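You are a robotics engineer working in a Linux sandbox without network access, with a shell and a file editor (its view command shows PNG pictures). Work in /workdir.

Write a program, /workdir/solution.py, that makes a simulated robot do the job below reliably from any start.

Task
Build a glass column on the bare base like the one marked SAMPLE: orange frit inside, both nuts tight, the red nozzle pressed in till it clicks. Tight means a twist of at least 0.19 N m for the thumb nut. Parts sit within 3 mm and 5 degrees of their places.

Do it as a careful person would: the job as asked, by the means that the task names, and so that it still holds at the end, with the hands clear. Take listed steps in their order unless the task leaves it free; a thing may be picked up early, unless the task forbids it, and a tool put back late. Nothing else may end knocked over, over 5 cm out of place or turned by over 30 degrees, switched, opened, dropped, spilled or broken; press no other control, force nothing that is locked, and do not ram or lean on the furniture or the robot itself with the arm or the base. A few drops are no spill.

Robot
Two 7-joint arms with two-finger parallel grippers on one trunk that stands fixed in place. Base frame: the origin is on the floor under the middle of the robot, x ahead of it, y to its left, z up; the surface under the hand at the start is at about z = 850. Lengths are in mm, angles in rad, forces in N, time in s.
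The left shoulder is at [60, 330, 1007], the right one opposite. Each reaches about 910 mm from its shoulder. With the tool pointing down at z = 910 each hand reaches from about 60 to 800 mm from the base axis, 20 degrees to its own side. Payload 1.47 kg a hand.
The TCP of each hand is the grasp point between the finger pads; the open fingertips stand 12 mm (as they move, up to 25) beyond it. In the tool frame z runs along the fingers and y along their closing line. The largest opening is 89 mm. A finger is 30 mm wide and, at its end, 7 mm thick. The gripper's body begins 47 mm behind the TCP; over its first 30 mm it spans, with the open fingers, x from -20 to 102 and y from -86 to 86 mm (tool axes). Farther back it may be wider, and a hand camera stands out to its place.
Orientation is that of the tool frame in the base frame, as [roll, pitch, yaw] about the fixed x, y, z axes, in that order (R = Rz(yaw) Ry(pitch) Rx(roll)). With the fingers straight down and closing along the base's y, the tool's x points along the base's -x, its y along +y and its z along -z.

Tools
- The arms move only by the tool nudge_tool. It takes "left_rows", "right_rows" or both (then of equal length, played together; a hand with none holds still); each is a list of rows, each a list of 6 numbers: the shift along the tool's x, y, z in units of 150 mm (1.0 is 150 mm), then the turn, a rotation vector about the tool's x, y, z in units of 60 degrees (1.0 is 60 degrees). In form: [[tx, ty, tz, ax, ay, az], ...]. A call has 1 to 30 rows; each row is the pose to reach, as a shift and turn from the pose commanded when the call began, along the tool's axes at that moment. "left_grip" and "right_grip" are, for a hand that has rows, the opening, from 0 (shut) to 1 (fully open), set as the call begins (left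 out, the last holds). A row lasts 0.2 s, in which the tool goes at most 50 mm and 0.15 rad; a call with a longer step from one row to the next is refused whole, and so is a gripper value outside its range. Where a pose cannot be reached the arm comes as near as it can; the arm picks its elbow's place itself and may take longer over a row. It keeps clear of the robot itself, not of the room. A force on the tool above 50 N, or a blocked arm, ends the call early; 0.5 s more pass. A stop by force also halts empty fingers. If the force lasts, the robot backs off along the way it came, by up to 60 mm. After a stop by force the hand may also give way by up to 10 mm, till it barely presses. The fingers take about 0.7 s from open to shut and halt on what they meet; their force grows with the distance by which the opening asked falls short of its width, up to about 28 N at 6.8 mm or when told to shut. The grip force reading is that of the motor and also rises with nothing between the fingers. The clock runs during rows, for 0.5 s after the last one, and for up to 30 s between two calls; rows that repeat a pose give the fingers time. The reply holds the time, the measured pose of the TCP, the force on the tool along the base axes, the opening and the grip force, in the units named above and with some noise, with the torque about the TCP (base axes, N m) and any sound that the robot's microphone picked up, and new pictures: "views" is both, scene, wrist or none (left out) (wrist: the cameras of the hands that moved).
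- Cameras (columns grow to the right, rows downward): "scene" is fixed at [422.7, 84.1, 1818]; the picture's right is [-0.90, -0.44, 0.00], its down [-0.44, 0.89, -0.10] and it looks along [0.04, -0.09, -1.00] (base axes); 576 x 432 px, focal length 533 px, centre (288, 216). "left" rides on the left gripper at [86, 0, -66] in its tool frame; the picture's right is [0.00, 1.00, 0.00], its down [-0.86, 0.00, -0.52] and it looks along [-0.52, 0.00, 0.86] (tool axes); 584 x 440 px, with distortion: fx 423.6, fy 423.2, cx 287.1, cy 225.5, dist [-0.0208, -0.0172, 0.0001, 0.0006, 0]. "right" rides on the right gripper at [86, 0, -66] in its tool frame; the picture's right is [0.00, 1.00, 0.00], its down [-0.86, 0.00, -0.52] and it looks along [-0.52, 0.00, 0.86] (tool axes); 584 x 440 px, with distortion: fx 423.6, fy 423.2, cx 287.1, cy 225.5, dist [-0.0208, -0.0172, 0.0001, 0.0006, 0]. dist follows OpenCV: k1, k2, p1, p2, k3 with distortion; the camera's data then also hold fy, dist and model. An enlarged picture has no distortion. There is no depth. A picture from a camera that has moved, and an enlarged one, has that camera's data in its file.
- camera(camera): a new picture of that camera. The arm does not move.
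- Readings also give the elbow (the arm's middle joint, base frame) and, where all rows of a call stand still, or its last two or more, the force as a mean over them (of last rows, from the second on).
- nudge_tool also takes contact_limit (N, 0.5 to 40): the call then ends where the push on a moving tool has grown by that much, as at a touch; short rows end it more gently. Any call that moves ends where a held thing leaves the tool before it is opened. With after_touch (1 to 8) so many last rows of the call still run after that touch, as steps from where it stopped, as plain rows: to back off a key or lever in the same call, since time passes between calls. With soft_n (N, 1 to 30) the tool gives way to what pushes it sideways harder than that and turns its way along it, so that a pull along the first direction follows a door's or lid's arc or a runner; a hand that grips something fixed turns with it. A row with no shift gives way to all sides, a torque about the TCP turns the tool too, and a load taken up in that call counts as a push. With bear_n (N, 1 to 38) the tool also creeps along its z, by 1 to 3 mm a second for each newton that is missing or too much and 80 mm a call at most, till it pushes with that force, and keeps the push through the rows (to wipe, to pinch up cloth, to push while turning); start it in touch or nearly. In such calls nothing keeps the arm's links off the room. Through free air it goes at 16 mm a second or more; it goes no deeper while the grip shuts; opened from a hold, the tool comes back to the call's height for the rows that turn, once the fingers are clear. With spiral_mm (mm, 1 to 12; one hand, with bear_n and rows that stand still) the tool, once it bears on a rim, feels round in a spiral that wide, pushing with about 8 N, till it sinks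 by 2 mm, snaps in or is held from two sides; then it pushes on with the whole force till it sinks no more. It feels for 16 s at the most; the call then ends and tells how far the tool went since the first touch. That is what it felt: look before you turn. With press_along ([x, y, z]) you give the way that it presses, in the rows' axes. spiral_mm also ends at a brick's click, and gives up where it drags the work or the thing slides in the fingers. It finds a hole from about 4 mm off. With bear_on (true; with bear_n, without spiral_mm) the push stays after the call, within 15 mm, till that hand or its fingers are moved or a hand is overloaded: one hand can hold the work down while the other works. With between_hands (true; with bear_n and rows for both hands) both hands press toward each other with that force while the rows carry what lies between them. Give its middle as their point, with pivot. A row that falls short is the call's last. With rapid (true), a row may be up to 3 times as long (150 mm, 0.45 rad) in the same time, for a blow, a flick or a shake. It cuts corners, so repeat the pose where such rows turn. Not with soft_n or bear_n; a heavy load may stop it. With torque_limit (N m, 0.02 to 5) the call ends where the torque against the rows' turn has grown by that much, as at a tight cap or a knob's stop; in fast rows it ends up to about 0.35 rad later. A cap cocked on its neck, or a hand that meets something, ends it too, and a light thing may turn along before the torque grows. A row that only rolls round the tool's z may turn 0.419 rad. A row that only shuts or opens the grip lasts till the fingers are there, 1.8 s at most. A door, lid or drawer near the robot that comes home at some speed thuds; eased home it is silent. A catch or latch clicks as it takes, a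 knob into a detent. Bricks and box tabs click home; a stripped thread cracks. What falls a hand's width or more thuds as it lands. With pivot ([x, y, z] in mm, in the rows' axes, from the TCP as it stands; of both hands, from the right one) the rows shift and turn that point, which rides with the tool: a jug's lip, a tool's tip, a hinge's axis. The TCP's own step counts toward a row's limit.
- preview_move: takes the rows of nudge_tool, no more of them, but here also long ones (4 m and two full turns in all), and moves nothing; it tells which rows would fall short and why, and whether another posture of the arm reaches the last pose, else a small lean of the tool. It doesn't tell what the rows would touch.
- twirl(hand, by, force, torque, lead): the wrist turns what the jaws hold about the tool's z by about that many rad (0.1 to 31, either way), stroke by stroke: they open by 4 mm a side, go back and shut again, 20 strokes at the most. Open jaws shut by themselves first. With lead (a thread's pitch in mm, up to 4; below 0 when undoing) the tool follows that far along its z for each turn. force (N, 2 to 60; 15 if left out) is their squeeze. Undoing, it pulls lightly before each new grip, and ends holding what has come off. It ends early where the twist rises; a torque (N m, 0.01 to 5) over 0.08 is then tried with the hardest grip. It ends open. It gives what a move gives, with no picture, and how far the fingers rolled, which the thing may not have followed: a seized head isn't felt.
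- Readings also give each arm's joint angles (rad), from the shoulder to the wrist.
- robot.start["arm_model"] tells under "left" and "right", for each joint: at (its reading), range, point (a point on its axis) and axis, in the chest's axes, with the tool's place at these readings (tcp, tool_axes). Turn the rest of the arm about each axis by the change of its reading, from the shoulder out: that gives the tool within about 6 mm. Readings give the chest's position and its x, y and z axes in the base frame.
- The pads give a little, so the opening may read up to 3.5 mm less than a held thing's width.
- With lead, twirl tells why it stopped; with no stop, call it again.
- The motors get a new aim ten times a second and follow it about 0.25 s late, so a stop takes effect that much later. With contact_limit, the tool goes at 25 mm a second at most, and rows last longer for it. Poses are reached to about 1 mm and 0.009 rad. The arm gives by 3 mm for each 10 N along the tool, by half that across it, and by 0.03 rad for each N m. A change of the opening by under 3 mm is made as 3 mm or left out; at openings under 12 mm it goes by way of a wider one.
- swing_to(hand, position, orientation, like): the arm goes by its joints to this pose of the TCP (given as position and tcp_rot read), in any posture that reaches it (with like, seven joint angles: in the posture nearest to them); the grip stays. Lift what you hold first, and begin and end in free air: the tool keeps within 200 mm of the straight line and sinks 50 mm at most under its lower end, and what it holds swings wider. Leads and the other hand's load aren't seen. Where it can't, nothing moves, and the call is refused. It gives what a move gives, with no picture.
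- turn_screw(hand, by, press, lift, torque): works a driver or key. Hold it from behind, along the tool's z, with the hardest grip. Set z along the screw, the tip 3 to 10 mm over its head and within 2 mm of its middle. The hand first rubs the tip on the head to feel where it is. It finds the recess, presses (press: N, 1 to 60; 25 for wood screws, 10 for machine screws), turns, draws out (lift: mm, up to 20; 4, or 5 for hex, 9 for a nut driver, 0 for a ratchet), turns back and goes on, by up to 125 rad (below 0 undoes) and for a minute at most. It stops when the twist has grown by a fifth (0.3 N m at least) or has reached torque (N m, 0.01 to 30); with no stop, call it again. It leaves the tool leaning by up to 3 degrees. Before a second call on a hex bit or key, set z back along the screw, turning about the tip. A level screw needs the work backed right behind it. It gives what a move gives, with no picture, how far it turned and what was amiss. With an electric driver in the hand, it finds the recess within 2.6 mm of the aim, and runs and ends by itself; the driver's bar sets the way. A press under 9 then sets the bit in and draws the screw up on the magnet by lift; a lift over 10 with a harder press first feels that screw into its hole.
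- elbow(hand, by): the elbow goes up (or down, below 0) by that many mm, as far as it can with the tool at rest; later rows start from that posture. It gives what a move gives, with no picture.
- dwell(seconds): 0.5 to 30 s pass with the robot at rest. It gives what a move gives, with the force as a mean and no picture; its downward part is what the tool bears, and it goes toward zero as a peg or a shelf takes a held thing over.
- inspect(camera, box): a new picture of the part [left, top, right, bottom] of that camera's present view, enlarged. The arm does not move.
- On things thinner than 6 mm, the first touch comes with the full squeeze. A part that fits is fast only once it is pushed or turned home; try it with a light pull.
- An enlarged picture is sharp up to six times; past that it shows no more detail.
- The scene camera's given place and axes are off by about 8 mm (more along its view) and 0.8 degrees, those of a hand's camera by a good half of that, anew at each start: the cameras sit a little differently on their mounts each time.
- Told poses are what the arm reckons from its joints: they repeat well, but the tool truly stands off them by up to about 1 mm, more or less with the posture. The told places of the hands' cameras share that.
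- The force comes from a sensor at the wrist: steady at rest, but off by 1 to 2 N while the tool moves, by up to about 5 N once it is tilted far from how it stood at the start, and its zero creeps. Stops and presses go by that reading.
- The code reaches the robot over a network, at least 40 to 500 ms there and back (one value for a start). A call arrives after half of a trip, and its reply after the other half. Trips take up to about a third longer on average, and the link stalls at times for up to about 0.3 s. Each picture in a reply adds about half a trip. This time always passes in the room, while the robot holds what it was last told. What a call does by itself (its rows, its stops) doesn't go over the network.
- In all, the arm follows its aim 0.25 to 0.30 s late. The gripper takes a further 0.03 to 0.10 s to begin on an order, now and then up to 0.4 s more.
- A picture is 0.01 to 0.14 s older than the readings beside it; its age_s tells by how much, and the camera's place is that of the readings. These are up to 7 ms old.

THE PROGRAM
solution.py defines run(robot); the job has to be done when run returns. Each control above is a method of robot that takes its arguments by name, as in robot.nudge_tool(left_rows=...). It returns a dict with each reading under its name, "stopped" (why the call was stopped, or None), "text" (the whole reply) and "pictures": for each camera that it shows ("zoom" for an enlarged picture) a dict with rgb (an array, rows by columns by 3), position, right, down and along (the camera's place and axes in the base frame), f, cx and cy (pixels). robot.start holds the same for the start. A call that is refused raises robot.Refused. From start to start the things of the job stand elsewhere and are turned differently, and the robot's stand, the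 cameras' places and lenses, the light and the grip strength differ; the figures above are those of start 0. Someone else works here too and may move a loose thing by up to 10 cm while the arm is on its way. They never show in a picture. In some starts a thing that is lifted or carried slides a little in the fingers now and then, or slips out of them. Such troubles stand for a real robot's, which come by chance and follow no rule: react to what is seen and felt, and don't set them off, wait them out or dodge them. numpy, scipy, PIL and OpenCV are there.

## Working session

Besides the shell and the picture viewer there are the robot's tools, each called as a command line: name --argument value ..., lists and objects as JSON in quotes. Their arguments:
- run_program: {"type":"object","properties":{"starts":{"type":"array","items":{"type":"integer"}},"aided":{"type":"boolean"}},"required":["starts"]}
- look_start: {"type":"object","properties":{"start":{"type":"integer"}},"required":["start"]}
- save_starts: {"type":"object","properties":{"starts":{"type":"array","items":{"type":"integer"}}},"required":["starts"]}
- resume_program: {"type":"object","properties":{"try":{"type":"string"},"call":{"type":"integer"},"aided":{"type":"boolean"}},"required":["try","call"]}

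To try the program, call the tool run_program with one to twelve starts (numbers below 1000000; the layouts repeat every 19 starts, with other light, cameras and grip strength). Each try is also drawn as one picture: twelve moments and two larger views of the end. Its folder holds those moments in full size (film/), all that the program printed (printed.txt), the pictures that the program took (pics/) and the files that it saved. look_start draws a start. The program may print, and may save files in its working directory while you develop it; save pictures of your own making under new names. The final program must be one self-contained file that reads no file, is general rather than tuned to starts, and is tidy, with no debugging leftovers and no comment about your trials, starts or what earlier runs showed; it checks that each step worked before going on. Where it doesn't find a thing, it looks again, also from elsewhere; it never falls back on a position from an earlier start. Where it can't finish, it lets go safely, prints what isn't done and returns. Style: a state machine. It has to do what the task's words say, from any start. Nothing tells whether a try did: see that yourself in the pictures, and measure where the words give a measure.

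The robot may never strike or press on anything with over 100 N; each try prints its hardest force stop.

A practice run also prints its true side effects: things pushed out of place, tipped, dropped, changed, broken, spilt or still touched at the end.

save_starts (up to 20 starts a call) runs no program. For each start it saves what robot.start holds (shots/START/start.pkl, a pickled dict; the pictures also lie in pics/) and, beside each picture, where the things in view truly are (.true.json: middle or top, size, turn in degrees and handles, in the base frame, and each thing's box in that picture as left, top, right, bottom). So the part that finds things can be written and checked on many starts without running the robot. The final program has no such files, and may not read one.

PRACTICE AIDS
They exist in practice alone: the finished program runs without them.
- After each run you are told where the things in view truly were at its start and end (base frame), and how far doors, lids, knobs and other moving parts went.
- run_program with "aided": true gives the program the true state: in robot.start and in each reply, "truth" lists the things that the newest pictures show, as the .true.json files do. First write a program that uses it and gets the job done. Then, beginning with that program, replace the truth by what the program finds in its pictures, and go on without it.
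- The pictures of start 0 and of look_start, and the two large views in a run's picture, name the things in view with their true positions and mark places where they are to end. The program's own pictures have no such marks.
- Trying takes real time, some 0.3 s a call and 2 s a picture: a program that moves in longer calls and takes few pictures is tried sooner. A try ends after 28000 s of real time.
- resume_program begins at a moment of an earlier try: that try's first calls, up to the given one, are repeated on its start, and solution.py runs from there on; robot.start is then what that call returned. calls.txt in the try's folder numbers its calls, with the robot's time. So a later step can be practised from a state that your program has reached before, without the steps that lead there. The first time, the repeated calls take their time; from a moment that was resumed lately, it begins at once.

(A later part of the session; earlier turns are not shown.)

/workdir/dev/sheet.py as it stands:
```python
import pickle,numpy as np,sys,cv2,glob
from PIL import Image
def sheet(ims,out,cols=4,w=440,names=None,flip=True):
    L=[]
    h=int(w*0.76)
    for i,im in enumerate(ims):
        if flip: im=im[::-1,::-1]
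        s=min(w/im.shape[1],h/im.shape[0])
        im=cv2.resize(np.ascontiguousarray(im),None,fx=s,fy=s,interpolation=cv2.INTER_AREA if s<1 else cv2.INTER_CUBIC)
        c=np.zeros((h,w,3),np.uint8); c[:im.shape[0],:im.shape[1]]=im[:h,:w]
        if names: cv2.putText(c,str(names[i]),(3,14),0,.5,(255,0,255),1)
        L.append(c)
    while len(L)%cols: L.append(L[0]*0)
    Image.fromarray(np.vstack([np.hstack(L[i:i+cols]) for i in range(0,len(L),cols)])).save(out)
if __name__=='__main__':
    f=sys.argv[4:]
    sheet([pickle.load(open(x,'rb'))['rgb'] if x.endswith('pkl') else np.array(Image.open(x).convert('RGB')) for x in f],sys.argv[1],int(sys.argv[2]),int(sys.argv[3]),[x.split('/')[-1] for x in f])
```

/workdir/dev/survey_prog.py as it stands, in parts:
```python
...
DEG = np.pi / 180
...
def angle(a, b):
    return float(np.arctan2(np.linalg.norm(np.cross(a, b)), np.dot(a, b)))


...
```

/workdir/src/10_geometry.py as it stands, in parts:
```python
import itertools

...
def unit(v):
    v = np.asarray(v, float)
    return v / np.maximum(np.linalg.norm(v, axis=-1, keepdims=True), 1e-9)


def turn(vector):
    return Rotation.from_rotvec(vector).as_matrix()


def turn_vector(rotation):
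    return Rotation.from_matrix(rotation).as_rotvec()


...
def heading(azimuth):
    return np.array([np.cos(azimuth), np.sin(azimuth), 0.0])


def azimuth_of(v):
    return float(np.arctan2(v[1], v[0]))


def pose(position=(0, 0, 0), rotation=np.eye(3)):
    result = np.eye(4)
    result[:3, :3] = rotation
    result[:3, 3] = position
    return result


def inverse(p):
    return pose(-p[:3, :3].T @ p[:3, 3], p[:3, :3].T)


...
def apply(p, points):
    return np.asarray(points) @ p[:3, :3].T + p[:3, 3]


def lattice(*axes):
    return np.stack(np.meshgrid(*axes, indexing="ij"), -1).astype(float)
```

View /workdir/v/a.png

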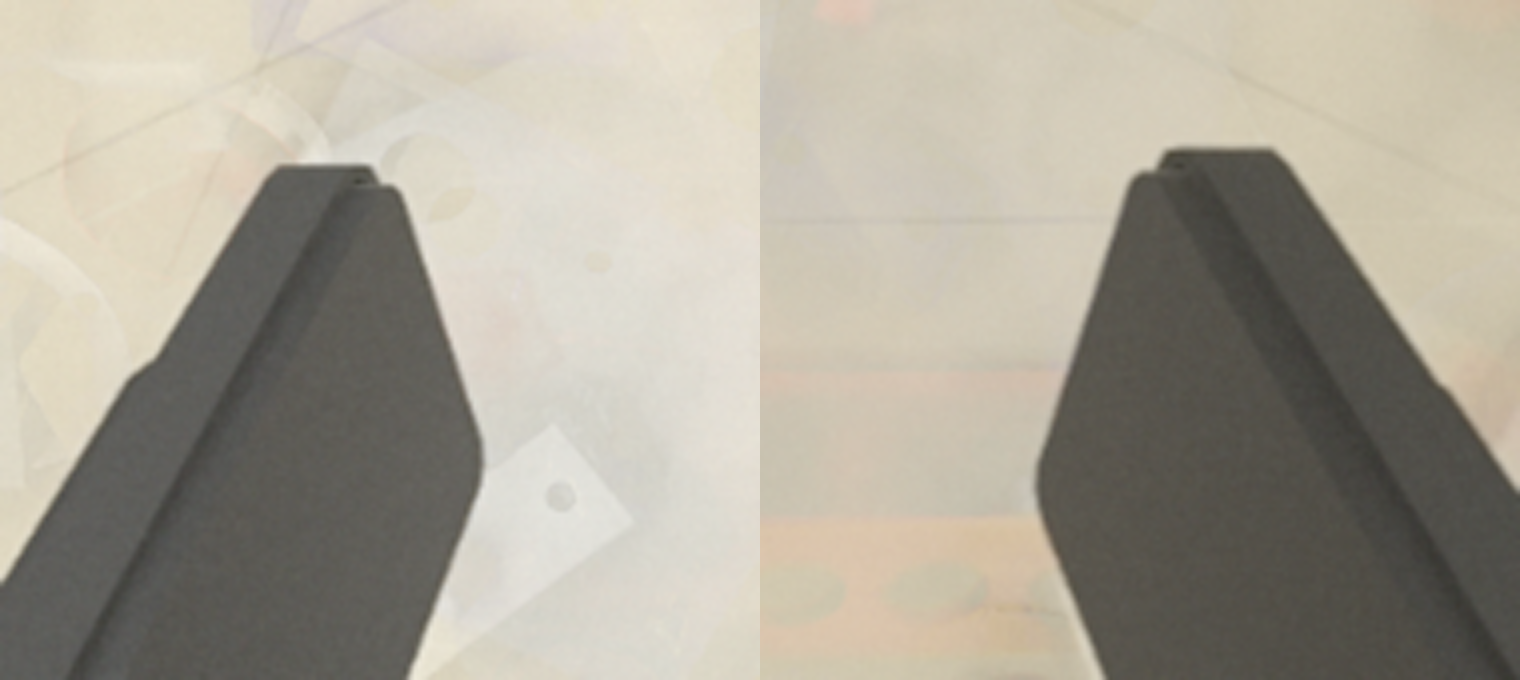

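```bash
cd /workdir; cat > src/20_shapes.py <<'E'


# ---------------------------------------------------------------------------
# Shapes, used both to recognise things and to keep clear of them.
# ---------------------------------------------------------------------------

def segment(a, b, step):
    """Points along a straight edge, each with the edge's direction."""
    a, b = np.asarray(a, float), np.asarray(b, float)
    count = max(1, int(round(np.linalg.norm(b - a) / step)))
    share = (np.arange(count)[:, None] + 0.5) / count
    return np.hstack([a + share * (b - a), np.tile(unit(b - a), (count, 1))])


class Box:
    def __init__(self, low, high):
        self.middle = (np.array(low, float) + high) / 2
        self.half = abs(np.array(high, float) - low) / 2
        self.corners = self.middle + self.half * lattice(*[(-1, 1)] * 3).reshape(-1, 3)

    def distance(self, points):
        out = abs(points - self.middle) - self.half
        return np.linalg.norm(np.maximum(out, 0), axis=-1) + np.minimum(out.max(-1), 0)

    def creases(self):
        return [segment(a, b, 2.5) for a, b in itertools.combinations(self.corners, 2)
                if np.count_nonzero(a - b) == 1]

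    def flanks(self, eye):
        return []

    def skin(self, step):
        points = lattice(*[np.linspace(-1, 1, int(np.ceil(2 * h / step)) + 1)
                           for h in self.half]).reshape(-1, 3)
        return self.middle + self.half * points[abs(points).max(1) == 1]


class Lathe:
    """A turned shape: (radius, z) pairs from the bottom up, about an upright axis at x."""

    def __init__(self, *profile, x=0.0):
        self.radii, self.levels = np.array(profile, float).T
        self.foot = x * X
        self.corners = np.vstack([self.circle(r, z, 24)[:, :3] for r, z in profile])

    def circle(self, radius, level, count):
        around = np.arange(count) * 2 * np.pi / count
        out = np.c_[np.cos(around), np.sin(around), 0 * around]
        return np.hstack([self.foot + radius * out + level * Z, np.cross(Z, out)])

    def distance(self, points):
        z = points[..., 2]
        across = (np.hypot(points[..., 0] - self.foot[0], points[..., 1])
                  - np.interp(z, self.levels, self.radii))
        along = np.maximum(self.levels[0] - z, z - self.levels[-1])
        return (np.hypot(np.maximum(across, 0), np.maximum(along, 0))
                + np.minimum(np.maximum(across, along), 0))

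    def creases(self):
        return [self.circle(r, z, int(12 + 3 * r)) for r, z in zip(self.radii, self.levels)]

    def flanks(self, eye):
        """The lines along which the straight stretches are seen edge on from the eye."""
        lines = []
        toward = eye - self.foot
        for radius, next_radius, low, high in zip(self.radii, self.radii[1:],
                                                  self.levels, self.levels[1:]):
            if radius == next_radius and radius < np.hypot(*toward[:2]):
                spread = np.arccos(radius / np.hypot(*toward[:2]))
                for side in (-1, 1):
                    foot = self.foot + radius * heading(azimuth_of(toward) + side * spread)
                    lines.append(segment(foot + low * Z, foot + high * Z, 1 + (high - low) / 70))
        return lines

    def skin(self, step):
        low, high = self.levels[[0, -1]]
        return np.vstack([self.circle(np.interp(z, self.levels, self.radii), z, 12)[:, :3]
                          for z in np.linspace(low, high, int(np.ceil((high - low) / step)) + 1)])


class Solid:
    """A union of boxes and turned shapes, less its bores."""

    def __init__(self, *pieces, bores=(), clear=False):
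        self.pieces, self.bores, self.clear = pieces, bores, clear
        self.corners = np.vstack([piece.corners for piece in pieces])
        self.radius = np.linalg.norm(self.corners, axis=1).max()
        self.height = np.ptp(self.corners[:, 2])

    @functools.cached_property
    def creases(self):
        return np.vstack([line for piece in self.pieces + self.bores for line in piece.creases()])

    @functools.cached_property
    def skin(self):
        return np.vstack([piece.skin(6) for piece in self.pieces])

    def distance(self, points):
        return np.min([piece.distance(points) for piece in self.pieces], axis=0)

    def edges(self, eye):
        """Points and directions of the edges that are in sight from the eye."""
        lines = np.vstack([self.creases] + [line for piece in self.pieces + self.bores
                                            for line in piece.flanks(eye)])
        if not self.clear:
            steps = np.geomspace(0.5, 2 * self.radius, 20)[:, None, None]
            sight = lines[:, :3] + steps * unit(eye - lines[:, :3])
            inside = self.distance(sight) < -0.05
            for bore in self.bores:
                inside &= bore.distance(sight) > 0.05
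            lines = lines[~inside.any(0)]
        return lines[:, :3], lines[:, 3:]


ROD_X = 32.0            # each rod stands this far from the column's axis
ROD_TOP = 149.0         # the rods' tips over the middle of the base plate
FULL_OPENING = 88.9


def at_rods(*profile):
    return tuple(Lathe(*profile, x=x) for x in (-ROD_X, ROD_X))


@dataclasses.dataclass(frozen=True, eq=False)
class Kind:
    """A kind of thing. Its frame lies in its middle, with z up as it sits in the column."""
    name: str
    colour: str
    solid: Solid
    width: float = 0.0          # between the pads
    band: tuple = ()            # the stretch of z on which the pads may bear
    round: bool = True
    reversible: bool = False    # the same either way up


PLATE = Box((-56, -42, -6), (56, 42, 6))
RODS = at_rods((3, 6), (3, ROD_TOP - 1), (2, ROD_TOP))
ROD_TIPS = Solid(*at_rods((3, -20), (3, -1), (2, 0)))
BASE = Kind("base", "slate", Solid(PLATE), round=False, reversible=True)
BOARD = Kind("parts board", "grey", Solid(Box((-80, -80, -8), (80, 80, 8))),
             round=False, reversible=True)
OUTLET = Kind("outlet block", "white",
              Solid(Box((-45, -16, -16), (45, 16, 2)), Lathe((7.5, 2), (7.5, 14.5), (6, 16)),
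                    bores=at_rods((3.4, -16), (3.4, 2))), 32, (-16, 2), round=False)
RING = Kind("seal ring", "black",
            Solid(Lathe((14, -4), (14, 4)), bores=(Lathe((8, -4), (8, 4)),)),
            28, (-4, 4), reversible=True)
TUBE = Kind("glass tube", "glass",
            Solid(Lathe((12, -42.5), (12, 42.5)), bores=(Lathe((8, -42.5), (8, 42.5)),),
                  clear=True), 24, (-42.5, 42.5), reversible=True)
FRIT = Kind("frit", "orange", Solid(Lathe((6, -8), (7, -7), (7, 7), (6, 8))),
            14, (-7, 7), reversible=True)
INLET = Kind("inlet block", "blue",
             Solid(Box((-45, -16, -6), (45, 16, 12)), Lathe((6, -12), (7.5, -10.5), (7.5, -6)),
                   bores=at_rods((3.4, -6), (3.4, 12)) + (Lathe((2.7, 2), (2.7, 12)),)),
             32, (-6, 12), round=False)
NUT = Kind("thumb nut", "black",
           Solid(Lathe((12.1, -4), (12.1, 8)), Lathe((6.5, -8), (6.5, -4)),
                 bores=(Lathe((3.4, -8), (3.4, 8)),)), 24.4, (-4, 8))
NOZZLE = Kind("nozzle", "red",
              Solid(Lathe((6.8, -7.5), (6.8, 12.5), (3.8, 15.5)), Lathe((2.5, -15.5), (2.5, -7.5))),
              13.6, (-7.5, 12.5))


def tip_reach(opening):
    """How far the fingertips stand beyond the TCP; the fingers swing on 55 mm links."""
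    return np.sqrt(55 ** 2 - (opening / 2 - 9) ** 2) - 30.0


@functools.lru_cache(maxsize=None)
def gripper(opening):
    """The hand with its camera, in the tool frame."""
    half, tip = opening / 2, tip_reach(opening)
    pieces = [Box((-25, -50, -72), (25, 50, -48)), Box((-30, -50, -98), (30, 50, -72)),
              Box((-38, -50, -200), (38, 50, -98)), Box((-56, -17, -115), (-30, 17, -79)),
              Box((38, -6, -120), (74, 6, -86)), Box((73, -15, -96), (105, 15, -62))]
    for side in (-1, 1):
        pieces += [Box((-16, side * half, tip - 39), (16, side * (half + 7), tip)),
                   Box((-8, side * (half + 7), tip - 39), (8, side * (half + 13.5), tip - 7)),
                   Box((-15, side * half, tip - 74), (15, side * (half + 20), tip - 38)),
                   Box((-9, side * (half + 20), tip - 74), (9, side * (half + 34), tip - 49)),
                   Box((-7, side * (half + 34), tip - 90), (7, side * (56 + 0.68 * half), tip - 57))]
    return Solid(*pieces)
E
sed -i 's/^import itertools/import dataclasses\nimport functools\nimport itertools/' src/10_geometry.py
cat > src/30_views.py <<'E'


# ---------------------------------------------------------------------------
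# Pictures, and fitting shapes to them.
# ---------------------------------------------------------------------------

def blur(image, sigma):
    return cv2.GaussianBlur(np.asarray(image, np.float32), (0, 0), sigma)


def sample(image, pixels):
    return cv2.remap(image, pixels.astype(np.float32), None, cv2.INTER_LINEAR)


class Camera:
    """What is learned about a camera: how it is off its told place, and its colour cast."""

    def __init__(self):
        self.correction = np.eye(4)
        self.bench_tint = np.zeros(3)
        self.fingers = None         # the pixels that the open fingers cover


class View:
    """One picture, undistorted, with the place that it was taken from."""

    def __init__(self, picture, camera):
        self.camera = camera
        self.lens = np.array([[picture["f"], 0, picture["cx"] - 0.5],
                              [0, picture.get("fy", picture["f"]), picture["cy"] - 0.5],
                              [0, 0, 1]])
        self.rgb = np.ascontiguousarray(picture["rgb"], np.uint8)
        if picture.get("dist") is not None:
            self.rgb = cv2.undistort(self.rgb, self.lens, np.array(picture["dist"], float))
        axes = np.c_[picture["right"], picture["down"], picture["along"]]
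        self.told = pose(picture["position"], turn(turn_vector(axes)))
        self.size = np.array(self.rgb.shape[1::-1])

    @property
    def pose(self):
        return self.told @ self.camera.correction

    def project(self, points):
        seen = apply(inverse(self.pose), points) @ self.lens.T
        return seen[..., :2] / np.maximum(seen[..., 2:], 1.0)

    def pixel_mm(self, point):
        return max(apply(inverse(self.pose), point)[2], 1.0) / self.lens[0, 0]

    def frames(self, pixels, margin=3):
        return ((pixels >= margin) & (pixels <= self.size - 1 - margin)).all(-1)

    def planes(self, pixels, normals):
        """For lines in the picture, the normals of their planes through the camera."""
        return unit(np.c_[normals, -(normals * pixels).sum(1)] @ self.lens)

    @functools.cached_property
    def slopes(self):
        """The colour gradients along columns and rows, in units of the picture's grain."""
        smooth = blur(self.rgb, 0.7 if self.lens[0, 0] < 700 else 1.2)
        across, down = cv2.Scharr(smooth, -1, 1, 0), cv2.Scharr(smooth, -1, 0, 1)
        grain = max(np.median(np.linalg.norm(across[::3, ::3], axis=-1)), 8.0)
        return across / np.float32(grain), down / np.float32(grain)


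@dataclasses.dataclass
class Match:
    """Points of a shape, each paired with the plane of sight in which it was seen."""
    view: View
    points: np.ndarray
    planes: np.ndarray
    weights: np.ndarray

    def terms(self, place, slack):
        """Misses in mm, their weights, and their derivatives by the thing's and camera's pose."""
        camera = self.view.pose
        world = apply(place, self.points)
        local = apply(inverse(camera), world)
        planes = self.planes @ camera[:3, :3].T
        miss = (self.planes * local).sum(1)
        pixel = self.view.pixel_mm(place[:3, 3])
        weights = self.weights / (1 + (miss / max(slack, 0.5 * pixel)) ** 2) ** 2
        return (miss, weights / (0.03 + 0.1 * pixel) ** 2,
                np.c_[planes, np.cross(world - place[:3, 3], planes)],
                -np.c_[self.planes, np.cross(local, self.planes)])


def match_edges(view, points, directions, place, span):
    """Pair edge points with the nearest clear edge in the picture, up to span mm across."""
    pixels = view.project(apply(place, points))
    along = unit(view.project(apply(place, points + 0.1 * directions)) - pixels)
    across = along[:, ::-1] * [1, -1]
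    span = min(max(span / view.pixel_mm(place[:3, 3]), 1.2), 100)
    offsets = np.arange(-int(span) - 2, int(span) + 3)
    probes = pixels[:, None] + offsets[:, None] * across[:, None]
    dx, dy = (sample(slope, probes) for slope in view.slopes)
    strength, askew = (np.linalg.norm(dx * way[:, :1, None] + dy * way[:, 1:, None], axis=-1)
                       for way in (across, along))
    before, here, after = strength[:, :-2], strength[:, 1:-1], strength[:, 2:]
    found = offsets[1:-1] + 0.5 * (after - before) / np.maximum(2 * here - before - after, 1e-6)
    clarity = np.maximum(here - 2 * askew[:, 1:-1] - 0.5, 0) * (here >= np.maximum(before, after))
    nearness = np.exp(-np.minimum((found / span) ** 2, 50))
    best = np.arange(len(points)), np.argmax(nearness * clarity / (clarity + 8), axis=1)
    weights = (nearness * clarity / (clarity + 1))[best] * view.frames(pixels)
    seen = pixels + np.clip(found[best], -2 * span, 2 * span)[:, None] * across
    return Match(view, points, view.planes(seen, across), weights / len(points))


def visible_edges(solid, place, view):
    return solid.edges(apply(inverse(place), view.pose[:3, 3]))


def leeway(across=30.0, height=30.0, tilt=1.0, spin=1.0):
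    """How firmly a fit is held to its first guess: the inverse variances of a pose."""
    return np.diag(1 / np.array([across, across, height, tilt, tilt, spin]) ** 2)


def nudged(place, step):
    return pose(place[:3, 3] + step[:3], turn(step[3:]) @ place[:3, :3])


def improve(place, matches, slack, guess, firmness):
    """One robust least-squares step toward the matches."""
    stray = np.r_[place[:3, 3] - guess[:3, 3], turn_vector(place[:3, :3] @ guess[:3, :3].T)]
    normal, pull = firmness.copy(), firmness @ stray
    for match in matches:
        miss, weights, slope, _ = match.terms(place, slack)
        normal += slope.T * weights @ slope
        pull += slope.T @ (weights * miss)
    return nudged(place, -np.linalg.solve(normal, pull))


def edge_support(solid, place, views):
    """The share of the shape's edges that the pictures show."""
    shares, framed = [], []
    for view in views:
        points, directions = visible_edges(solid, place, view)
        shares.append(match_edges(view, points, directions, place, 0.6).weights.sum())
        framed.append(view.frames(view.project(apply(place, points))).mean())
    return sum(shares) / max(sum(framed), 0.5)


def fit_edges(solid, guess, views, firmness=leeway(), span=2.5):
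    """The pose near the guess at which the shape's edges lie on those in the pictures."""
    place = guess
    for stage in np.geomspace(span, 0.5, 3):
        edges = [visible_edges(solid, place, view) for view in views]
        for _ in range(3):
            matches = [match_edges(view, *edge, place, stage) for view, edge in zip(views, edges)]
            for _ in range(2):
                place = improve(place, matches, 0.7 * stage, guess, firmness)
    return place
E
cat > dev/common.py <<'E'
import glob,pickle,sys,time
sys.path.insert(0,'/workdir/dev')
for _f in sorted(glob.glob('/workdir/src/*.py')): exec(compile(open(_f).read(),_f,'exec'))
from sheet import sheet
from PIL import Image
np.set_printoptions(precision=2,suppress=True,linewidth=170)
NAMES={'column base':BASE,'outlet block':OUTLET,'seal ring':RING,'column tube':TUBE,'frit':FRIT,'inlet block':INLET,'thumb nut':NUT,'inlet nozzle':NOZZLE,'column parts board':BOARD}
def load_survey(f):
    S=pickle.load(open(f,'rb')); cams={h:Camera() for h in('left','right','scene')}
    V=[]; truth={}
    for s in S:
        v=View(s,cams[s['side']]); v.side=s['side']; v.reading=s.get('reading'); V.append(v)
        for t in s['truth'] or []:
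            if t['name'] in NAMES:
                c=np.array(t['centre'],float)
                if t['name']=='column base': c[2]=856
                truth[t['name'],tuple(c)]=dict(t,centre=c,kind=NAMES[t['name']])
    return cams,V,list(truth.values())
def overlay(v,items,mm=None,size=400):
    c=items[0][1][:3,3]; mm=mm or items[0][0].radius*1.25
    r=mm/v.pixel_mm(c); uv=v.project(c); k=size/2/r
    M=np.array([[k,0,size/2-k*uv[0]],[0,k,size*.38-k*uv[1]]])
    im=cv2.warpAffine(v.rgb,M,(size,int(size*.76)),flags=cv2.INTER_CUBIC)
    for so,T in items:
        for p in v.project(apply(T,visible_edges(so,T,v)[0]))@M[:,:2].T+M[:,2]:
            cv2.circle(im,tuple(int(round(x*16)) for x in p),10,(0,255,0),-1,cv2.LINE_AA,4)
    return im
E
cat > dev/fing.py <<'E'
exec(open('dev/common.py').read())
from scipy.optimize import least_squares
MOUNT=pose([86,0,-66],turn(-Y*.5433)@turn(Z*np.pi/2))
def fedges(w,a=15,b=1,c=16,d=7):
    h,t=w/2,tip_reach(w); L=[]
    for s in(-1,1):
        L+=[segment((-a,s*h,t-14),(-a,s*h,t-b-5),.5),segment((-a+5,s*h,t-b),(a-5,s*h,t-b),.5),segment((c,s*(h+d),t-15),(c,s*(h+d),t-5),.5)]
    return np.vstack(L)
ims=[]
for f in sorted(glob.glob('runs/008_*/survey.pkl')):
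    cams,V,truth=load_survey(f)
    for h in('right','left'):
        vs=[v for v in V if v.side==h]
        import copy; v=copy.copy(vs[0]); v.rgb=np.sort([x.rgb for x in vs],0)[-3:].mean(0).astype(np.uint8); v.told=MOUNT
        E=fedges(88.7); T=np.eye(4)
        for span in (10,10,8,6,4,2,1,.5,.5):
            m=match_edges(v,E[:,:3],E[:,3:],T,span)
            for _ in range(3): T=improve(T,[m],span,np.eye(4),leeway(10,10,.02,.02))
        C=inverse(MOUNT)@inverse(T)@MOUNT; miss=m.terms(T,1)[0]
        print(f[9:16],h,C[:3,3],turn_vector(C[:3,:3])*1000,round(m.weights.sum(),2),abs(miss).mean().round(3))
E
python3 dev/fing.py
```

```text
start0/ right [-4.44 -1.42 -6.54] [-2.59  2.76 -7.57] 0.96 0.069
start0/ left [-1.35 -1.47 -6.64] [0.27 4.2  3.37] 0.94 0.08
start10 right [-0.5   0.45 -2.14] [0.4  1.47 6.83] 0.94 0.078
start10 left [  0.27  -0.06 -10.71] [-1.06  0.75  6.  ] 0.92 0.09
start13 right [ 4.02 -0.81 -5.1 ] [-1.22  1.22  5.22] 0.95 0.074
start13 left [-0.96  3.21  7.86] [ 4.16 -2.76 -4.47] 0.91 0.085
start15 right [ 2.75 -1.76 -6.26] [-0.97 -0.03 -3.52] 0.93 0.086
start15 left [-0.44 -1.77 -2.5 ] [ 2.86 -1.05  4.66] 0.95 0.065
start16 right [  1.79 -10.76  -2.44] [ 0.83 -0.32 -1.55] 0.78 0.172
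start16 left [ 2.94 -2.34 -6.41] [ 0.26  0.78 -0.93] 0.94 0.082
start18 right [-5.24 -3.38 -0.23] [ 0.82  1.48 -3.58] 0.88 0.1
start18 left [ 3.76 -0.52  2.65] [-3.26  0.55 -1.48] 0.92 0.071
start2/ right [-1.71  5.24 -0.23] [ 0.39 -0.18  2.09] 0.95 0.068
start2/ left [-3.21 -1.83  0.91] [-1.61 -4.05 -6.89] 0.92 0.076
start8/ right [-1.75 -4.25  6.88] [ 6.23 -6.31 -5.52] 0.78 0.161
start8/ left [ 0.74 -1.2  -4.74] [0.97 6.3  0.68] 0.95 0.07
```

```bash
cd /workdir; cat > src/40_calib.py <<'E'


# ---------------------------------------------------------------------------
# Calibration of the cameras.
# ---------------------------------------------------------------------------

MOUNT = pose((86, 0, -66), turn(-0.5433 * Y) @ turn(np.pi / 2 * Z))     # camera in the tool frame


def finger_outline(opening):
    """The straight edges of the open fingers that a hand camera sees against the bench."""
    half, tip = opening / 2, tip_reach(opening)
    ends = [((-15, half, tip - 13), (-15, half, tip - 6)),
            ((-10, half, tip - 1), (10, half, tip - 1)),
            ((16, half + 7, tip - 13), (16, half + 7, tip - 5))]
    lines = np.vstack([segment(np.multiply(a, mirror), np.multiply(b, mirror), 0.5)
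                       for a, b in ends for mirror in ((1, 1, 1), (1, -1, 1))])
    return lines[:, :3], lines[:, 3:]


def calibrate_on_fingers(views, opening):
    """Seat a hand camera by its own fingers, which are what stays dark in all its pictures."""
    camera = views[0].camera
    brightest = np.sort([view.rgb.mean(-1) for view in views], axis=0)[-2:].mean(0)
    dark, light = np.percentile(brightest, [4, 40])
    cutout = np.clip(2 * (brightest - dark) / (light - dark) - 0.5, 0, 1)
    camera.fingers = ndimage.binary_dilation(ndimage.binary_opening(cutout < 0.5, iterations=6),
                                             iterations=10)
    view = View({"rgb": np.dstack([255 * cutout] * 3), "f": 1, "cx": 0, "cy": 0,
                 **dict(zip(("right", "down", "along", "position"), MOUNT[:3].T))}, camera)
    view.lens = views[0].lens
    camera.correction, tool = np.eye(4), np.eye(4)
    for span in (16, 16, 12, 8, 6, 4, 2, 1, 0.5):
        match = match_edges(view, *finger_outline(opening), tool, span)
        for _ in range(3):
            tool = improve(tool, [match], span, np.eye(4), leeway(10, 10, 0.004, 0.004))
    camera.correction = inverse(MOUNT) @ inverse(tool) @ MOUNT
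    return match


def calibrate_colour(views):
    """The bench makes up most of what is bright in the pictures."""
    colours = np.log(np.vstack([view.rgb[::4, ::4].reshape(-1, 3) for view in views]) + 8.0)
    light = colours.mean(1, keepdims=True)
    tints = (colours - light)[light[:, 0] > np.percentile(light, 55)]
    tint = np.median(tints[tints[:, 2] < np.percentile(tints[:, 2], 70)], axis=0)
    views[0].camera.bench_tint = np.median(tints[abs(tints - tint).max(1) < 0.04], axis=0)
E
python3 - <<'E'
s=open('/workdir/src/30_views.py').read()
s=s.replace('''

@dataclasses.dataclass
class Match''','''
    @functools.cached_property
    def shades(self):
        """Lightness, redness and blueness against the bench nearby, as logarithms."""
        colour = np.log(blur(self.rgb, 0.8) + 8) - self.camera.bench_tint.astype(np.float32)
        light = colour.mean(-1, keepdims=True)
        bench = np.linalg.norm(colour - light, axis=-1, keepdims=True) < 0.035
        level = np.percentile(light[bench] if bench.mean() > 0.03 else light, 70)
        bench = (bench & (abs(light - level) < 0.35)).astype(np.float32)
        coarse = cv2.resize(np.dstack([bench * (colour - level), bench]), None, fx=0.125, fy=0.125,
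                            interpolation=cv2.INTER_AREA)
        coarse = blur(coarse, 3.5) + 0.05 * blur(coarse, 12)
        colour -= level + cv2.resize(coarse[..., :3] / (coarse[..., 3:] + 1e-3), tuple(self.size))
        red, green, blue = np.moveaxis(colour, -1, 0)
        return green, red - green, blue - green


@dataclasses.dataclass
class Match''')
open('/workdir/src/30_views.py','w').write(s)
E
cat > dev/col1.py <<'E'
exec(open('dev/common.py').read())
st={}; ims=[]
for f in sorted(glob.glob('runs/008_*/survey.pkl')):
    cams,V,truth=load_survey(f)
    for h in cams:
        vs=[v for v in V if v.side==h]
        if h!='scene': m=calibrate_on_fingers(vs,88.7); print(m.weights.sum().round(2),end=' ')
        calibrate_colour(vs)
    for v in V[:-1]:
        S=np.dstack(v.shades)
        for t in truth:
            k=t['kind']; T=pose(t['centre'],turn(Z*t['yaw']*DEG))
            if t['tilt']: continue
            P={BASE:[(x,y,6) for x in(-45,0,45) for y in(-30,30)],OUTLET:[(x,y,2) for x in(-20,20) for y in(-8,8)],INLET:[(x,y,10) for x in(-20,20) for y in(-8,8)],BOARD:[(0,0,8),(50,-50,8)],RING:[(11,0,3),(-11,0,3),(0,11,3)],NUT:[(7,0,8),(-7,0,8),(0,7,8)],TUBE:[(0,0,z) for z in(-30,-10,10,30)]}.get(k,[(0,0,0),(0,0,7)])
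            for nm,P in((k.name,P),('bench',[(0,40,-42),(40,0,-42),(0,-40,-42)] if k is TUBE else [])):
              for p in (v.project(apply(T,P)) if P else []):
                if v.frames(p) and not v.camera.fingers[int(p[1]),int(p[0])]: st.setdefault(nm,[]).append(S[int(p[1]+.5),int(p[0]+.5)])
    S=np.dstack(V[6].shades); ims.append(np.clip(128+S*[400,1500,700],0,255).astype(np.uint8))
print()
for k,a in st.items(): print(k,len(a),*np.percentile(a,[3,15,50,85,97],axis=0).T)
sheet(ims[:6],'v/a.png',3,520)
E
python3 dev/col1.py
```

```text
0.93 0.95 0.91 0.94 0.93 0.96 0.95 0.93 0.94 0.8 0.94 0.9 0.92 0.96 0.95 0.78 
base 358 [-0.62 -0.57 -0.5  -0.45 -0.39] [-0.16 -0.15 -0.13 -0.11 -0.07] [0.12 0.17 0.2  0.22 0.23]
outlet block 194 [0.18 0.22 0.26 0.29 0.33] [-0.05 -0.04 -0.03 -0.03 -0.02] [0.03 0.08 0.1  0.11 0.12]
seal ring 167 [-1.5  -1.21 -1.09 -0.65 -0.1 ] [-0.06 -0.05 -0.03 -0.01  0.01] [0.   0.03 0.1  0.12 0.15]
glass tube 262 [-0.21 -0.16 -0.1  -0.04  0.  ] [-0.05 -0.05 -0.03 -0.01  0.01] [-0.02 -0.01  0.01  0.04  0.06]
bench 218 [-0.2  -0.07  0.02  0.04  0.06] [-0.04 -0.    0.    0.01  0.18] [-0.09 -0.01 -0.    0.01  0.07]
inlet block 247 [-0.58 -0.55 -0.48 -0.39 -0.35] [-0.54 -0.49 -0.39 -0.3  -0.27] [0.55 0.6  0.67 0.74 0.77]
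nozzle 162 [-1.3  -1.19 -1.06 -0.88 -0.77] [0.7  0.85 0.95 1.   1.04] [-0.06 -0.03  0.01  0.06  0.07]
parts board 159 [-1.08 -0.03  0.03  0.06  0.09] [-0.06 -0.06 -0.05 -0.05 -0.04] [0.11 0.12 0.13 0.14 0.15]
thumb nut 334 [-1.38 -1.07 -0.9  -0.78 -0.53] [-0.05 -0.04 -0.03 -0.02 -0.01] [0.05 0.1  0.12 0.14 0.15]
frit 134 [-0.71 -0.46 -0.35 -0.31 -0.24] [0.28 0.48 0.51 0.53 0.54] [-0.83 -0.8  -0.75 -0.68 -0.01]
```

View /workdir/v/a.png

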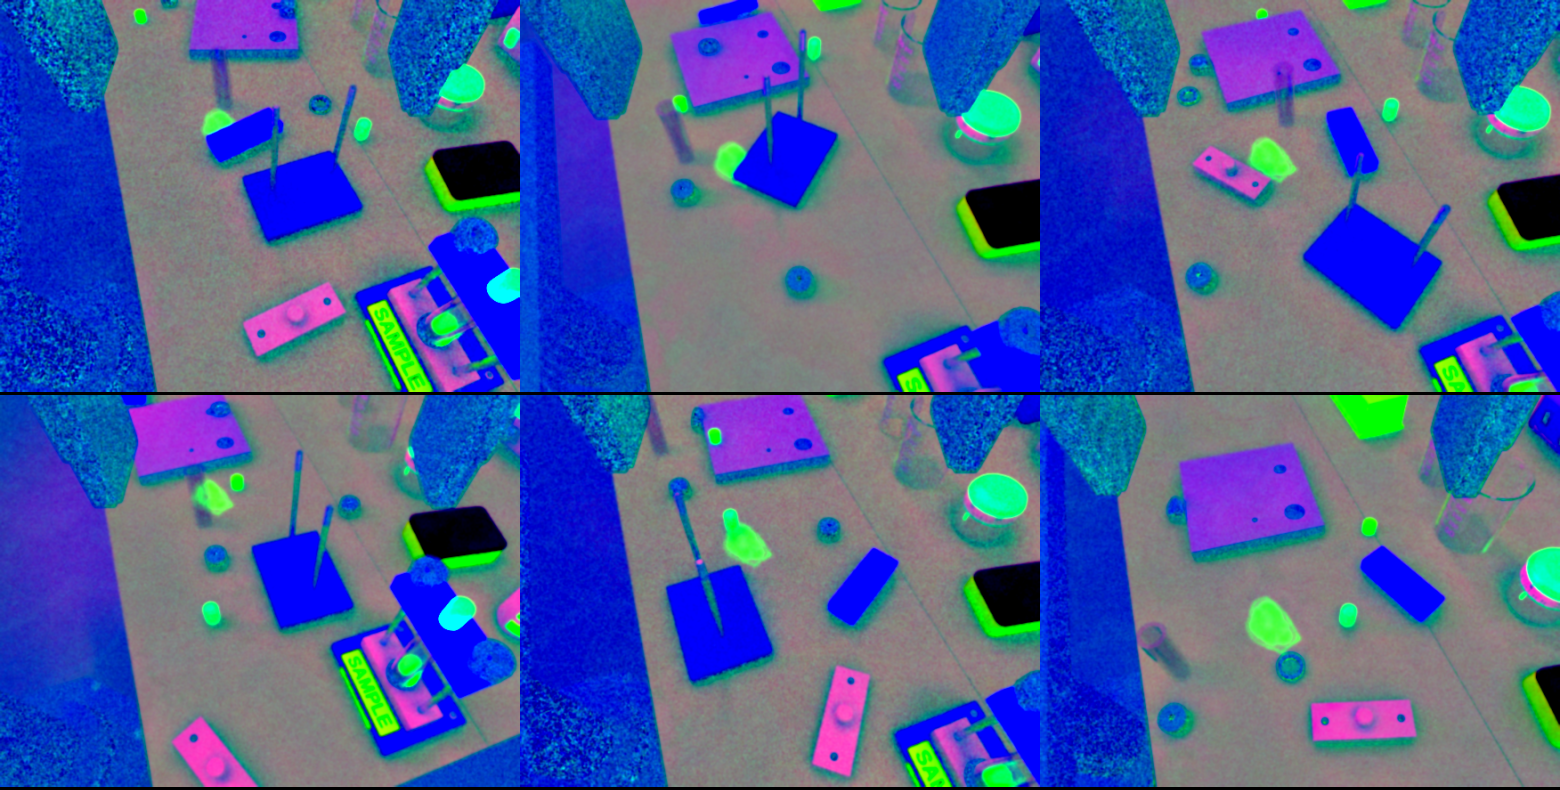

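```bash
cd /workdir; python3 - <<'E'
s=open('/workdir/src/30_views.py').read()
s=s.replace('''        return green, red - green, blue - green
''','''        return np.dstack([green, red - green, blue - green])

    def mask(self, colour):
        low, high = np.array(COLOURS[colour], float).T
        return cv2.inRange(self.shades, low, high) > 0

    @functools.cached_property
    def open(self):
        """The pixels that show the room rather than the fingers."""
        if self.zoomed or self.camera.fingers is None:
            return np.ones(self.rgb.shape[:2], bool)
        return ~self.camera.fingers

    def shows(self, points):
        pixels = self.project(points)
        columns, rows = np.moveaxis(np.clip(pixels, 0, self.size - 1).astype(int), -1, 0)
        return self.frames(pixels) & self.open[rows, columns]
''')
s=s.replace('''    def __init__(self, picture, camera):
        self.camera = camera
''','''    def __init__(self, picture, camera, zoomed=False):
        self.camera, self.zoomed = camera, zoomed
''').replace("0.7 if self.lens[0, 0] < 700 else 1.2","1.2 if self.zoomed else 0.7")
s=s.replace('''def blur(image''','''# Ranges of lightness, redness and blueness, see View.shades.
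COLOURS = {
    "bench": ((-0.22, 0.16), (-0.022, 0.3), (-0.2, 0.045)),
    "glass": ((-0.3, 0.03), (-0.09, -0.016), (-0.05, 0.075)),
    "grey": ((-0.2, 0.16), (-0.1, -0.01), (0.075, 0.22)),
    "white": ((0.13, 2), (-0.1, 0.03), (0.03, 0.22)),
    "slate": ((-1.2, -0.25), (-0.24, -0.075), (0.1, 0.34)),
    "black": ((-4, -0.56), (-0.09, 0.09), (-0.12, 0.22)),
    "blue": ((-2, 0.1), (-2, -0.15), (0.36, 2)),
    "red": ((-3, -0.3), (0.45, 3), (-0.25, 0.3)),
    "orange": ((-2, 0.2), (0.3, 0.95), (-3, -0.38)),
}


def blur(image''',1)
open('/workdir/src/30_views.py','w').write(s)
E
cat >> src/40_calib.py <<'E'


def calibrate_on_things(things, views, finger_matches):
    """Refine the hand cameras' seats and the things' poses together."""
    cameras = [match.view.camera for match in finger_matches]
    count = 6 * (len(cameras) + len(things))
    for span in (4, 3, 2, 1.5, 1, 0.7, 0.5):
        pairs = [(match, None) for match in finger_matches]
        for index, thing in enumerate(things):
            for view in views_of(thing.middle, 0.8 * thing.kind.solid.radius, views, len(views)):
                edges = visible_edges(thing.kind.solid, thing.pose, view)
                pairs.append((match_edges(view, *edges, thing.pose, span), index))
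        for _ in range(2):
            normal = np.kron(np.eye(count // 6), leeway(5, 5, 0.1, 0.1))
            pull = np.zeros(count)
            for match, index in pairs:
                place = np.eye(4) if index is None else things[index].pose
                miss, weights, by_thing, slope = match.terms(place, span)
                columns = 6 * cameras.index(match.view.camera) + np.arange(6)
                if index is not None:
                    columns = np.r_[columns, 6 * (len(cameras) + index) + np.arange(6)]
                    slope = np.c_[slope, by_thing]
                normal[np.ix_(columns, columns)] += slope.T * weights @ slope
                pull[columns] += slope.T @ (weights * miss)
            steps = -np.linalg.solve(normal, pull).reshape(-1, 6)
            for camera, step in zip(cameras, steps):
                camera.correction = camera.correction @ pose(step[:3], turn(step[3:]))
            for thing, step in zip(things, steps[len(cameras):]):
                thing.pose = nudged(thing.pose, step)
E
cat > src/35_find.py <<'E'


# ---------------------------------------------------------------------------
# Finding things in pictures taken from several sides.
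# ---------------------------------------------------------------------------

@dataclasses.dataclass(eq=False)
class Thing:
    kind: Kind
    pose: np.ndarray
    score: float = 1.0

    @property
    def middle(self):
        return self.pose[:3, 3]

    @property
    def axis(self):
        return self.pose[:3, 2]

    @property
    def bottom(self):
        return apply(self.pose, self.kind.solid.corners)[:, 2].min()

    def distance(self, points):
        return self.kind.solid.distance(apply(inverse(self.pose), points))


class Grid:
    """Cells over a rectangle of the bench, into which pictures are carried level by level."""

    def __init__(self, low, high, step):
        self.low, self.step = np.array(low[:2], float), step
        self.shape = tuple(int(n) for n in (high[:2] - self.low) / step + 1)

    def points(self, level):
        return lattice(*[low + self.step * np.arange(n) for low, n in zip(self.low, self.shape)],
                       [level])[:, :, 0]

    def gather(self, views, images, levels):
        """For each level and cell, the sum over the views of what the images show there."""
        total = np.zeros((len(levels), *self.shape), np.float32)
        for view, image in zip(views, images):
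            image = np.float32(image * view.open)
            to_pixels = view.lens @ inverse(view.pose)[:3]
            for layer, level in zip(total, levels):
                cells = [[0, self.step, self.low[0]], [self.step, 0, self.low[1]],
                         [0, 0, level], [0, 0, 1]]
                layer += cv2.warpPerspective(image, to_pixels @ cells, self.shape[::-1],
                                             flags=cv2.INTER_LINEAR | cv2.WARP_INVERSE_MAP)
        return total


def views_of(middle, radius, views, most=6):
    """The nearest views that show the whole of a place."""
    outline = middle + radius * np.array([0 * X, X, -X, Y, -Y])
    whole = [view for view in views if view.shows(outline).all()]
    if len(whole) < 2:
        whole = [view for view in views if view.shows(outline).mean() > 0.5]
    return sorted(whole, key=lambda view: view.pixel_mm(middle))[:most]


def colour_spots(kind, views, grid, bench, most=6):
    """Places where the views agree on a patch of the kind's colour and size."""
    standing_glass = kind is TUBE
    levels = bench + (np.arange(6, 84, 9) if standing_glass else np.arange(3, 48, 4))
    masks = [view.mask(kind.colour) for view in views]
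    voters = [mask | view.mask("bench") if standing_glass else view.open
              for view, mask in zip(views, masks)]
    votes = grid.gather(views, masks, levels) / (grid.gather(views, voters, levels) + 1)
    size = (5 if standing_glass else 0.35 * kind.solid.radius) / grid.step
    plan = votes.mean(0) if standing_glass else (votes ** 2).max(0)
    contrast = blur(plan, size) - blur(plan, 2.5 * size)
    peaks = np.argwhere((contrast == ndimage.maximum_filter(contrast, int(3 * size) + 2))
                        & (contrast > 0.07))
    spots = []
    for i, j in sorted(peaks, key=lambda peak: -contrast[tuple(peak)])[:most]:
        reach = int(2.5 * size)
        column = votes[:, max(i - reach, 0):i + reach + 1, max(j - reach, 0):j + reach + 1]
        level = np.average(levels, weights=(column ** 3).sum((1, 2)) ** 3 + 1e-9)
        spots.append(np.r_[grid.low + grid.step * np.array([i, j]),
                           bench + 42.5 if standing_glass else level])
    return spots


def outline_planes(kind, middle, view):
    """Planes of sight that graze the kind's colour patch round a place, with their weights."""
    ways = np.array([heading(a)[:2] for a in np.arange(20) * np.pi / 10])
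    radius = (kind.solid.radius + 7) / view.pixel_mm(middle)
    mask = ndimage.binary_opening(view.mask(kind.colour) & view.open, iterations=1)
    labels = ndimage.label(mask)[0][mask]
    pixels = np.argwhere(mask)[:, ::-1]
    apart = np.linalg.norm(pixels - view.project(middle), axis=1)
    near = np.bincount(labels[apart < 0.6 * radius], minlength=labels.max(initial=0) + 1)
    keep = (near[labels] > 0.2 * near.max()) & (apart < radius)
    if keep.sum() < 20:
        return np.zeros((len(ways), 3)), np.zeros(len(ways))
    outmost = np.argmax(pixels[keep] @ ways.T, axis=0)
    grazing = pixels[keep][outmost] + 0.3 * ways
    return (view.planes(grazing, ways) @ view.pose[:3, :3].T,
            1.0 * (apart[keep][outmost] < radius - 1.5) * view.frames(grazing))


def attitudes(kind):
    """Rotations that sample the ways in which the kind may lie."""
    if kind in (BASE, BOARD):
        return [turn(yaw * DEG * Z) for yaw in range(0, 180, 30)]
    if not kind.round:
        return [turn(yaw * DEG * Z) @ turn(roll * DEG * X)
                for roll in range(0, 360, 45) for yaw in range(0, 180, 45)]
    return [turn(yaw * DEG * Z) @ turn(tilt * DEG * Y)
            for tilt in range(0, 91 if kind.reversible else 181, 45)
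            for yaw in range(0, 360 if tilt % 180 else 1, 45)]


def outline_fits(kind, middle, views):
    """Poses at which the kind's outline matches its colour patches, with their mean miss in mm."""
    planes, weights = zip(*[outline_planes(kind, middle, view) for view in views])
    offsets = np.concatenate([p @ view.pose[:3, 3] for p, view in zip(planes, views)])
    planes, weights = np.vstack(planes), np.concatenate(weights)
    fits = []
    for rotation in attitudes(kind) if weights.mean() > 0.3 else ():
        place = pose(middle, rotation)
        firmness = leeway(10, 10, 0.002 if abs(rotation[2, 2]) > 0.99 else 0.15, 0.3)
        for slack in np.geomspace(10, 1.5, 9):
            corners = apply(place, kind.solid.corners)
            touching = corners[np.argmax(corners @ planes.T, axis=0)]
            miss = (touching * planes).sum(1) - offsets
            trust = weights / (1 + (miss / slack) ** 2) ** 2 / len(views)
            slope = np.c_[planes, np.cross(touching - place[:3, 3], planes)]
            place = nudged(place, -np.linalg.solve(slope.T * trust @ slope + firmness,
                                                   slope.T @ (trust * miss)))
        fits.append((np.average(np.minimum(abs(miss), 4), weights=weights), place))
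    return sorted(fits, key=lambda fit: fit[0])


def alike(kind, a, b):
    """Whether two poses put the kind in about the same attitude."""
    along = a[:3, 2] @ b[:3, 2]
    return ((abs(along) if kind.reversible else along) > np.cos(12 * DEG)
            and (kind.round or abs(a[:3, 0] @ b[:3, 0]) > np.cos(12 * DEG)))


def recognise(kind, middle, views):
    """The kind in the pose that best explains the views of a place, or None."""
    views = views_of(middle, 15 if kind is TUBE else 0.8 * kind.solid.radius, views)
    if len(views) < 2:
        return None
    fits = [(0.0, pose(middle))] if kind is TUBE else outline_fits(kind, middle, views)
    tried, best = [], None
    for miss, guess in fits:
        level = guess[2, 2] > 0.999
        if miss > 3 or any(alike(kind, guess, other) for other in tried):
            continue
        if not level and (len(tried) >= 4 or miss > fits[0][0] + 0.5):
            continue
        tried.append(guess)
        firmness = leeway(5, 1, 0.005) if kind is TUBE else leeway(8, 8, 0.2, 0.2)
        place = fit_edges(kind.solid, guess, views, firmness, span=2 + miss)
        score = edge_support(kind.solid, place, views) - 0.05 * miss
        if best is None or score > best.score:
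            best = Thing(kind, place, score)
    if best and kind.reversible and best.axis[2] < 0:
        best.pose = best.pose @ pose(rotation=turn(np.pi * X))
    return best
E
cat > dev/det0.py <<'E'
exec(open('dev/common.py').read())
for f in sorted(glob.glob('runs/008_*/survey.pkl'))[int(sys.argv[1])::2]:
    cams,V,truth=load_survey(f); V=V[:-1]; t0=time.time()
    for h in ('left','right'):
        vs=[v for v in V if v.side==h]; m=calibrate_on_fingers(vs,88.7); calibrate_colour(vs)
    grid=Grid((240,-560),(900,480),2.5); print(f[9:16])
    for k in NAMES.values():
        out=[]
        for s in colour_spots(k,V,grid,850):
            t=recognise(k,s,V)
            tr=min([x for x in truth if x['kind'] is k],key=lambda x:np.linalg.norm(x['centre']-s))
            real=np.linalg.norm((tr['centre']-s)[:2])<25
            if real: out.append(f"[{t.score:.2f} e{np.linalg.norm(t.middle-tr['centre']):.1f} t{angle(t.axis,Z)/DEG:.0f}/{tr['tilt']}]" if t else '[NONE]')
            else: out.append(f'{t.score:.2f}' if t else '-')
        print('  ',k.name,*out,end=';')
    print(round(time.time()-t0))
E
export OMP_NUM_THREADS=1 OPENBLAS_NUM_THREADS=1; python3 dev/det0.py 0 > v/o0 & python3 dev/det0.py 1 >v/o1; wait; cat v/o0 v/o1
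```

```text
start0/
   base [0.40 e7.7 t1/0] -;   outlet block [0.16 e12.0 t5/0] 0.08 - - - -;   seal ring 0.21 0.20 [0.32 e8.5 t3/0] 0.18 0.04 0.13;   glass tube [0.29 e2.6 t0/0] 0.10 0.06 0.05 0.09 0.05;   frit [0.45 e1.3 t3/0] - 0.10 0.23 0.03 0.25;   inlet block [0.25 e8.6 t2/0];   thumb nut [0.36 e2.0 t86/90] [0.40 e0.7 t10/0] 0.22 0.14 0.02 0.24;   nozzle [0.23 e2.8 t2/0] - - - -;   parts board [0.35 e2.2 t2/0];9
start13
   base [0.45 e2.6 t1/0] -;   outlet block [0.27 e20.4 t179/0] 0.06 - 0.11 - -0.00;   seal ring 0.17 0.28 [0.32 e4.3 t9/0] -0.01 0.05 0.09;   glass tube [0.24 e3.8 t0/0] 0.07 0.09 0.07 0.08 0.09;   frit [0.17 e4.7 t12/90] - 0.14 - - 0.09;   inlet block [0.21 e5.7 t4/0] -;   thumb nut [0.28 e7.0 t2/0] [0.43 e3.2 t3/0] 0.27 -0.02 0.08 0.17;   nozzle [0.35 e6.8 t2/0] - 0.04 - - -;   parts board [0.23 e5.1 t0/0] - - -;9
start16
   base [0.62 e2.3 t1/0] - -;   outlet block [0.39 e17.5 t179/0] 0.16 - -;   seal ring 0.27 [0.43 e3.0 t63/62] 0.31 0.00 0.08 0.17;   glass tube [0.33 e1.2 t0/0] 0.13 0.12 - 0.09 0.06;   frit [0.36 e1.7 t7/0] - - - - -;   inlet block [0.40 e2.3 t1/0] -;   thumb nut [0.63 e2.4 t2/0] 0.28 [0.52 e2.4 t2/0] -0.02 0.09 0.28;   nozzle [0.51 e2.7 t0/0] - - -;   parts board [0.48 e2.8 t0/0] - - - -;8
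start2/
   base [0.72 e1.6 t1/0] -0.06 - -;   outlet block [0.34 e4.1 t2/0] 0.27;   seal ring 0.29 0.21 [0.56 e1.8 t2/0] - - -0.00;   glass tube [0.26 e1.2 t0/0] 0.18 0.14 0.12 0.05;   frit [0.60 e1.7 t2/0] 0.11 0.14 - - -;   inlet block [0.44 e1.8 t2/0] -;   thumb nut [0.57 e2.5 t1/0] [0.26 e6.5 t10/90] 0.34 - - -0.02;   nozzle [0.52 e2.4 t1/0] -;   parts board [0.46 e5.0 t1/0] - -;7
start10
   base [0.48 e1.0 t0/0] -0.06;   outlet block 0.11 0.03 [0.48 e10.9 t167/0] 0.08 - -;   seal ring 0.28 [0.53 e5.0 t2/0] 0.03 0.25 - 0.12;   glass tube [0.27 e0.7 t0/0] 0.11 0.10 0.11 0.06 0.05;   frit [0.47 e4.1 t2/0] 0.06 - 0.14 - -;   inlet block [0.34 e4.7 t43/39] -;   thumb nut [0.66 e0.6 t4/0] 0.31 -0.01 [0.53 e0.8 t1/0] - 0.20;   nozzle [0.34 e5.7 t1/0] - - - - -;   parts board [0.41 e4.3 t1/0] - - - -;9
start15
   base [0.38 e3.8 t0/0] -;   outlet block [0.29 e17.6 t166/0] 0.12 - - -0.00;   seal ring 0.21 0.20 [0.15 e5.2 t23/0] 0.17 - -;   glass tube [0.25 e3.0 t0/0] 0.10 0.06 0.05 0.09 0.06;   frit [0.27 e0.7 t16/0] - - - - -;   inlet block [0.40 e4.3 t1/0];   thumb nut [0.29 e3.0 t2/0] [0.25 e4.7 t4/0] 0.12 0.22 - -;   nozzle [0.17 e1.9 t1/0] 0.05 - -;   parts board [0.43 e2.8 t2/0] - -;7
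start18
   base 0.68 -0.06;   outlet block [0.31 e8.5 t165/0] - 0.24 -0.03;   seal ring 0.16 0.31 [0.55 e1.1 t10/0] -0.03 0.14 0.29;   glass tube [0.33 e1.1 t0/0] 0.07 0.07 0.09 0.09 0.05;   frit [0.44 e0.7 t0/0] - 0.06 - - 0.02;   inlet block [0.30 e0.8 t2/0];   thumb nut [0.26 e4.3 t39/43] [0.56 e1.6 t2/0] 0.34 -0.02 0.27 0.21;   nozzle [0.47 e2.3 t4/0] - - - - -;   parts board [0.32 e2.9 t0/0] - -;8
start8/
   base [0.32 e7.2 t2/0] -0.09;   outlet block [0.18 e5.1 t4/0] 0.23 -;   seal ring 0.18 0.27 [0.39 e3.0 t1/180] 0.22 0.11 -;   glass tube [0.26 e4.4 t0/0] - 0.11;   frit [0.33 e5.0 t5/0] - - 0.11 - -;   inlet block [0.24 e4.7 t1/0];   thumb nut [0.37 e5.3 t0/0] [0.43 e4.5 t3/0] 0.31 0.26 0.17 -;   nozzle [0.41 e6.0 t1/0] - - - -;   parts board [0.33 e4.2 t1/0] -;7
```

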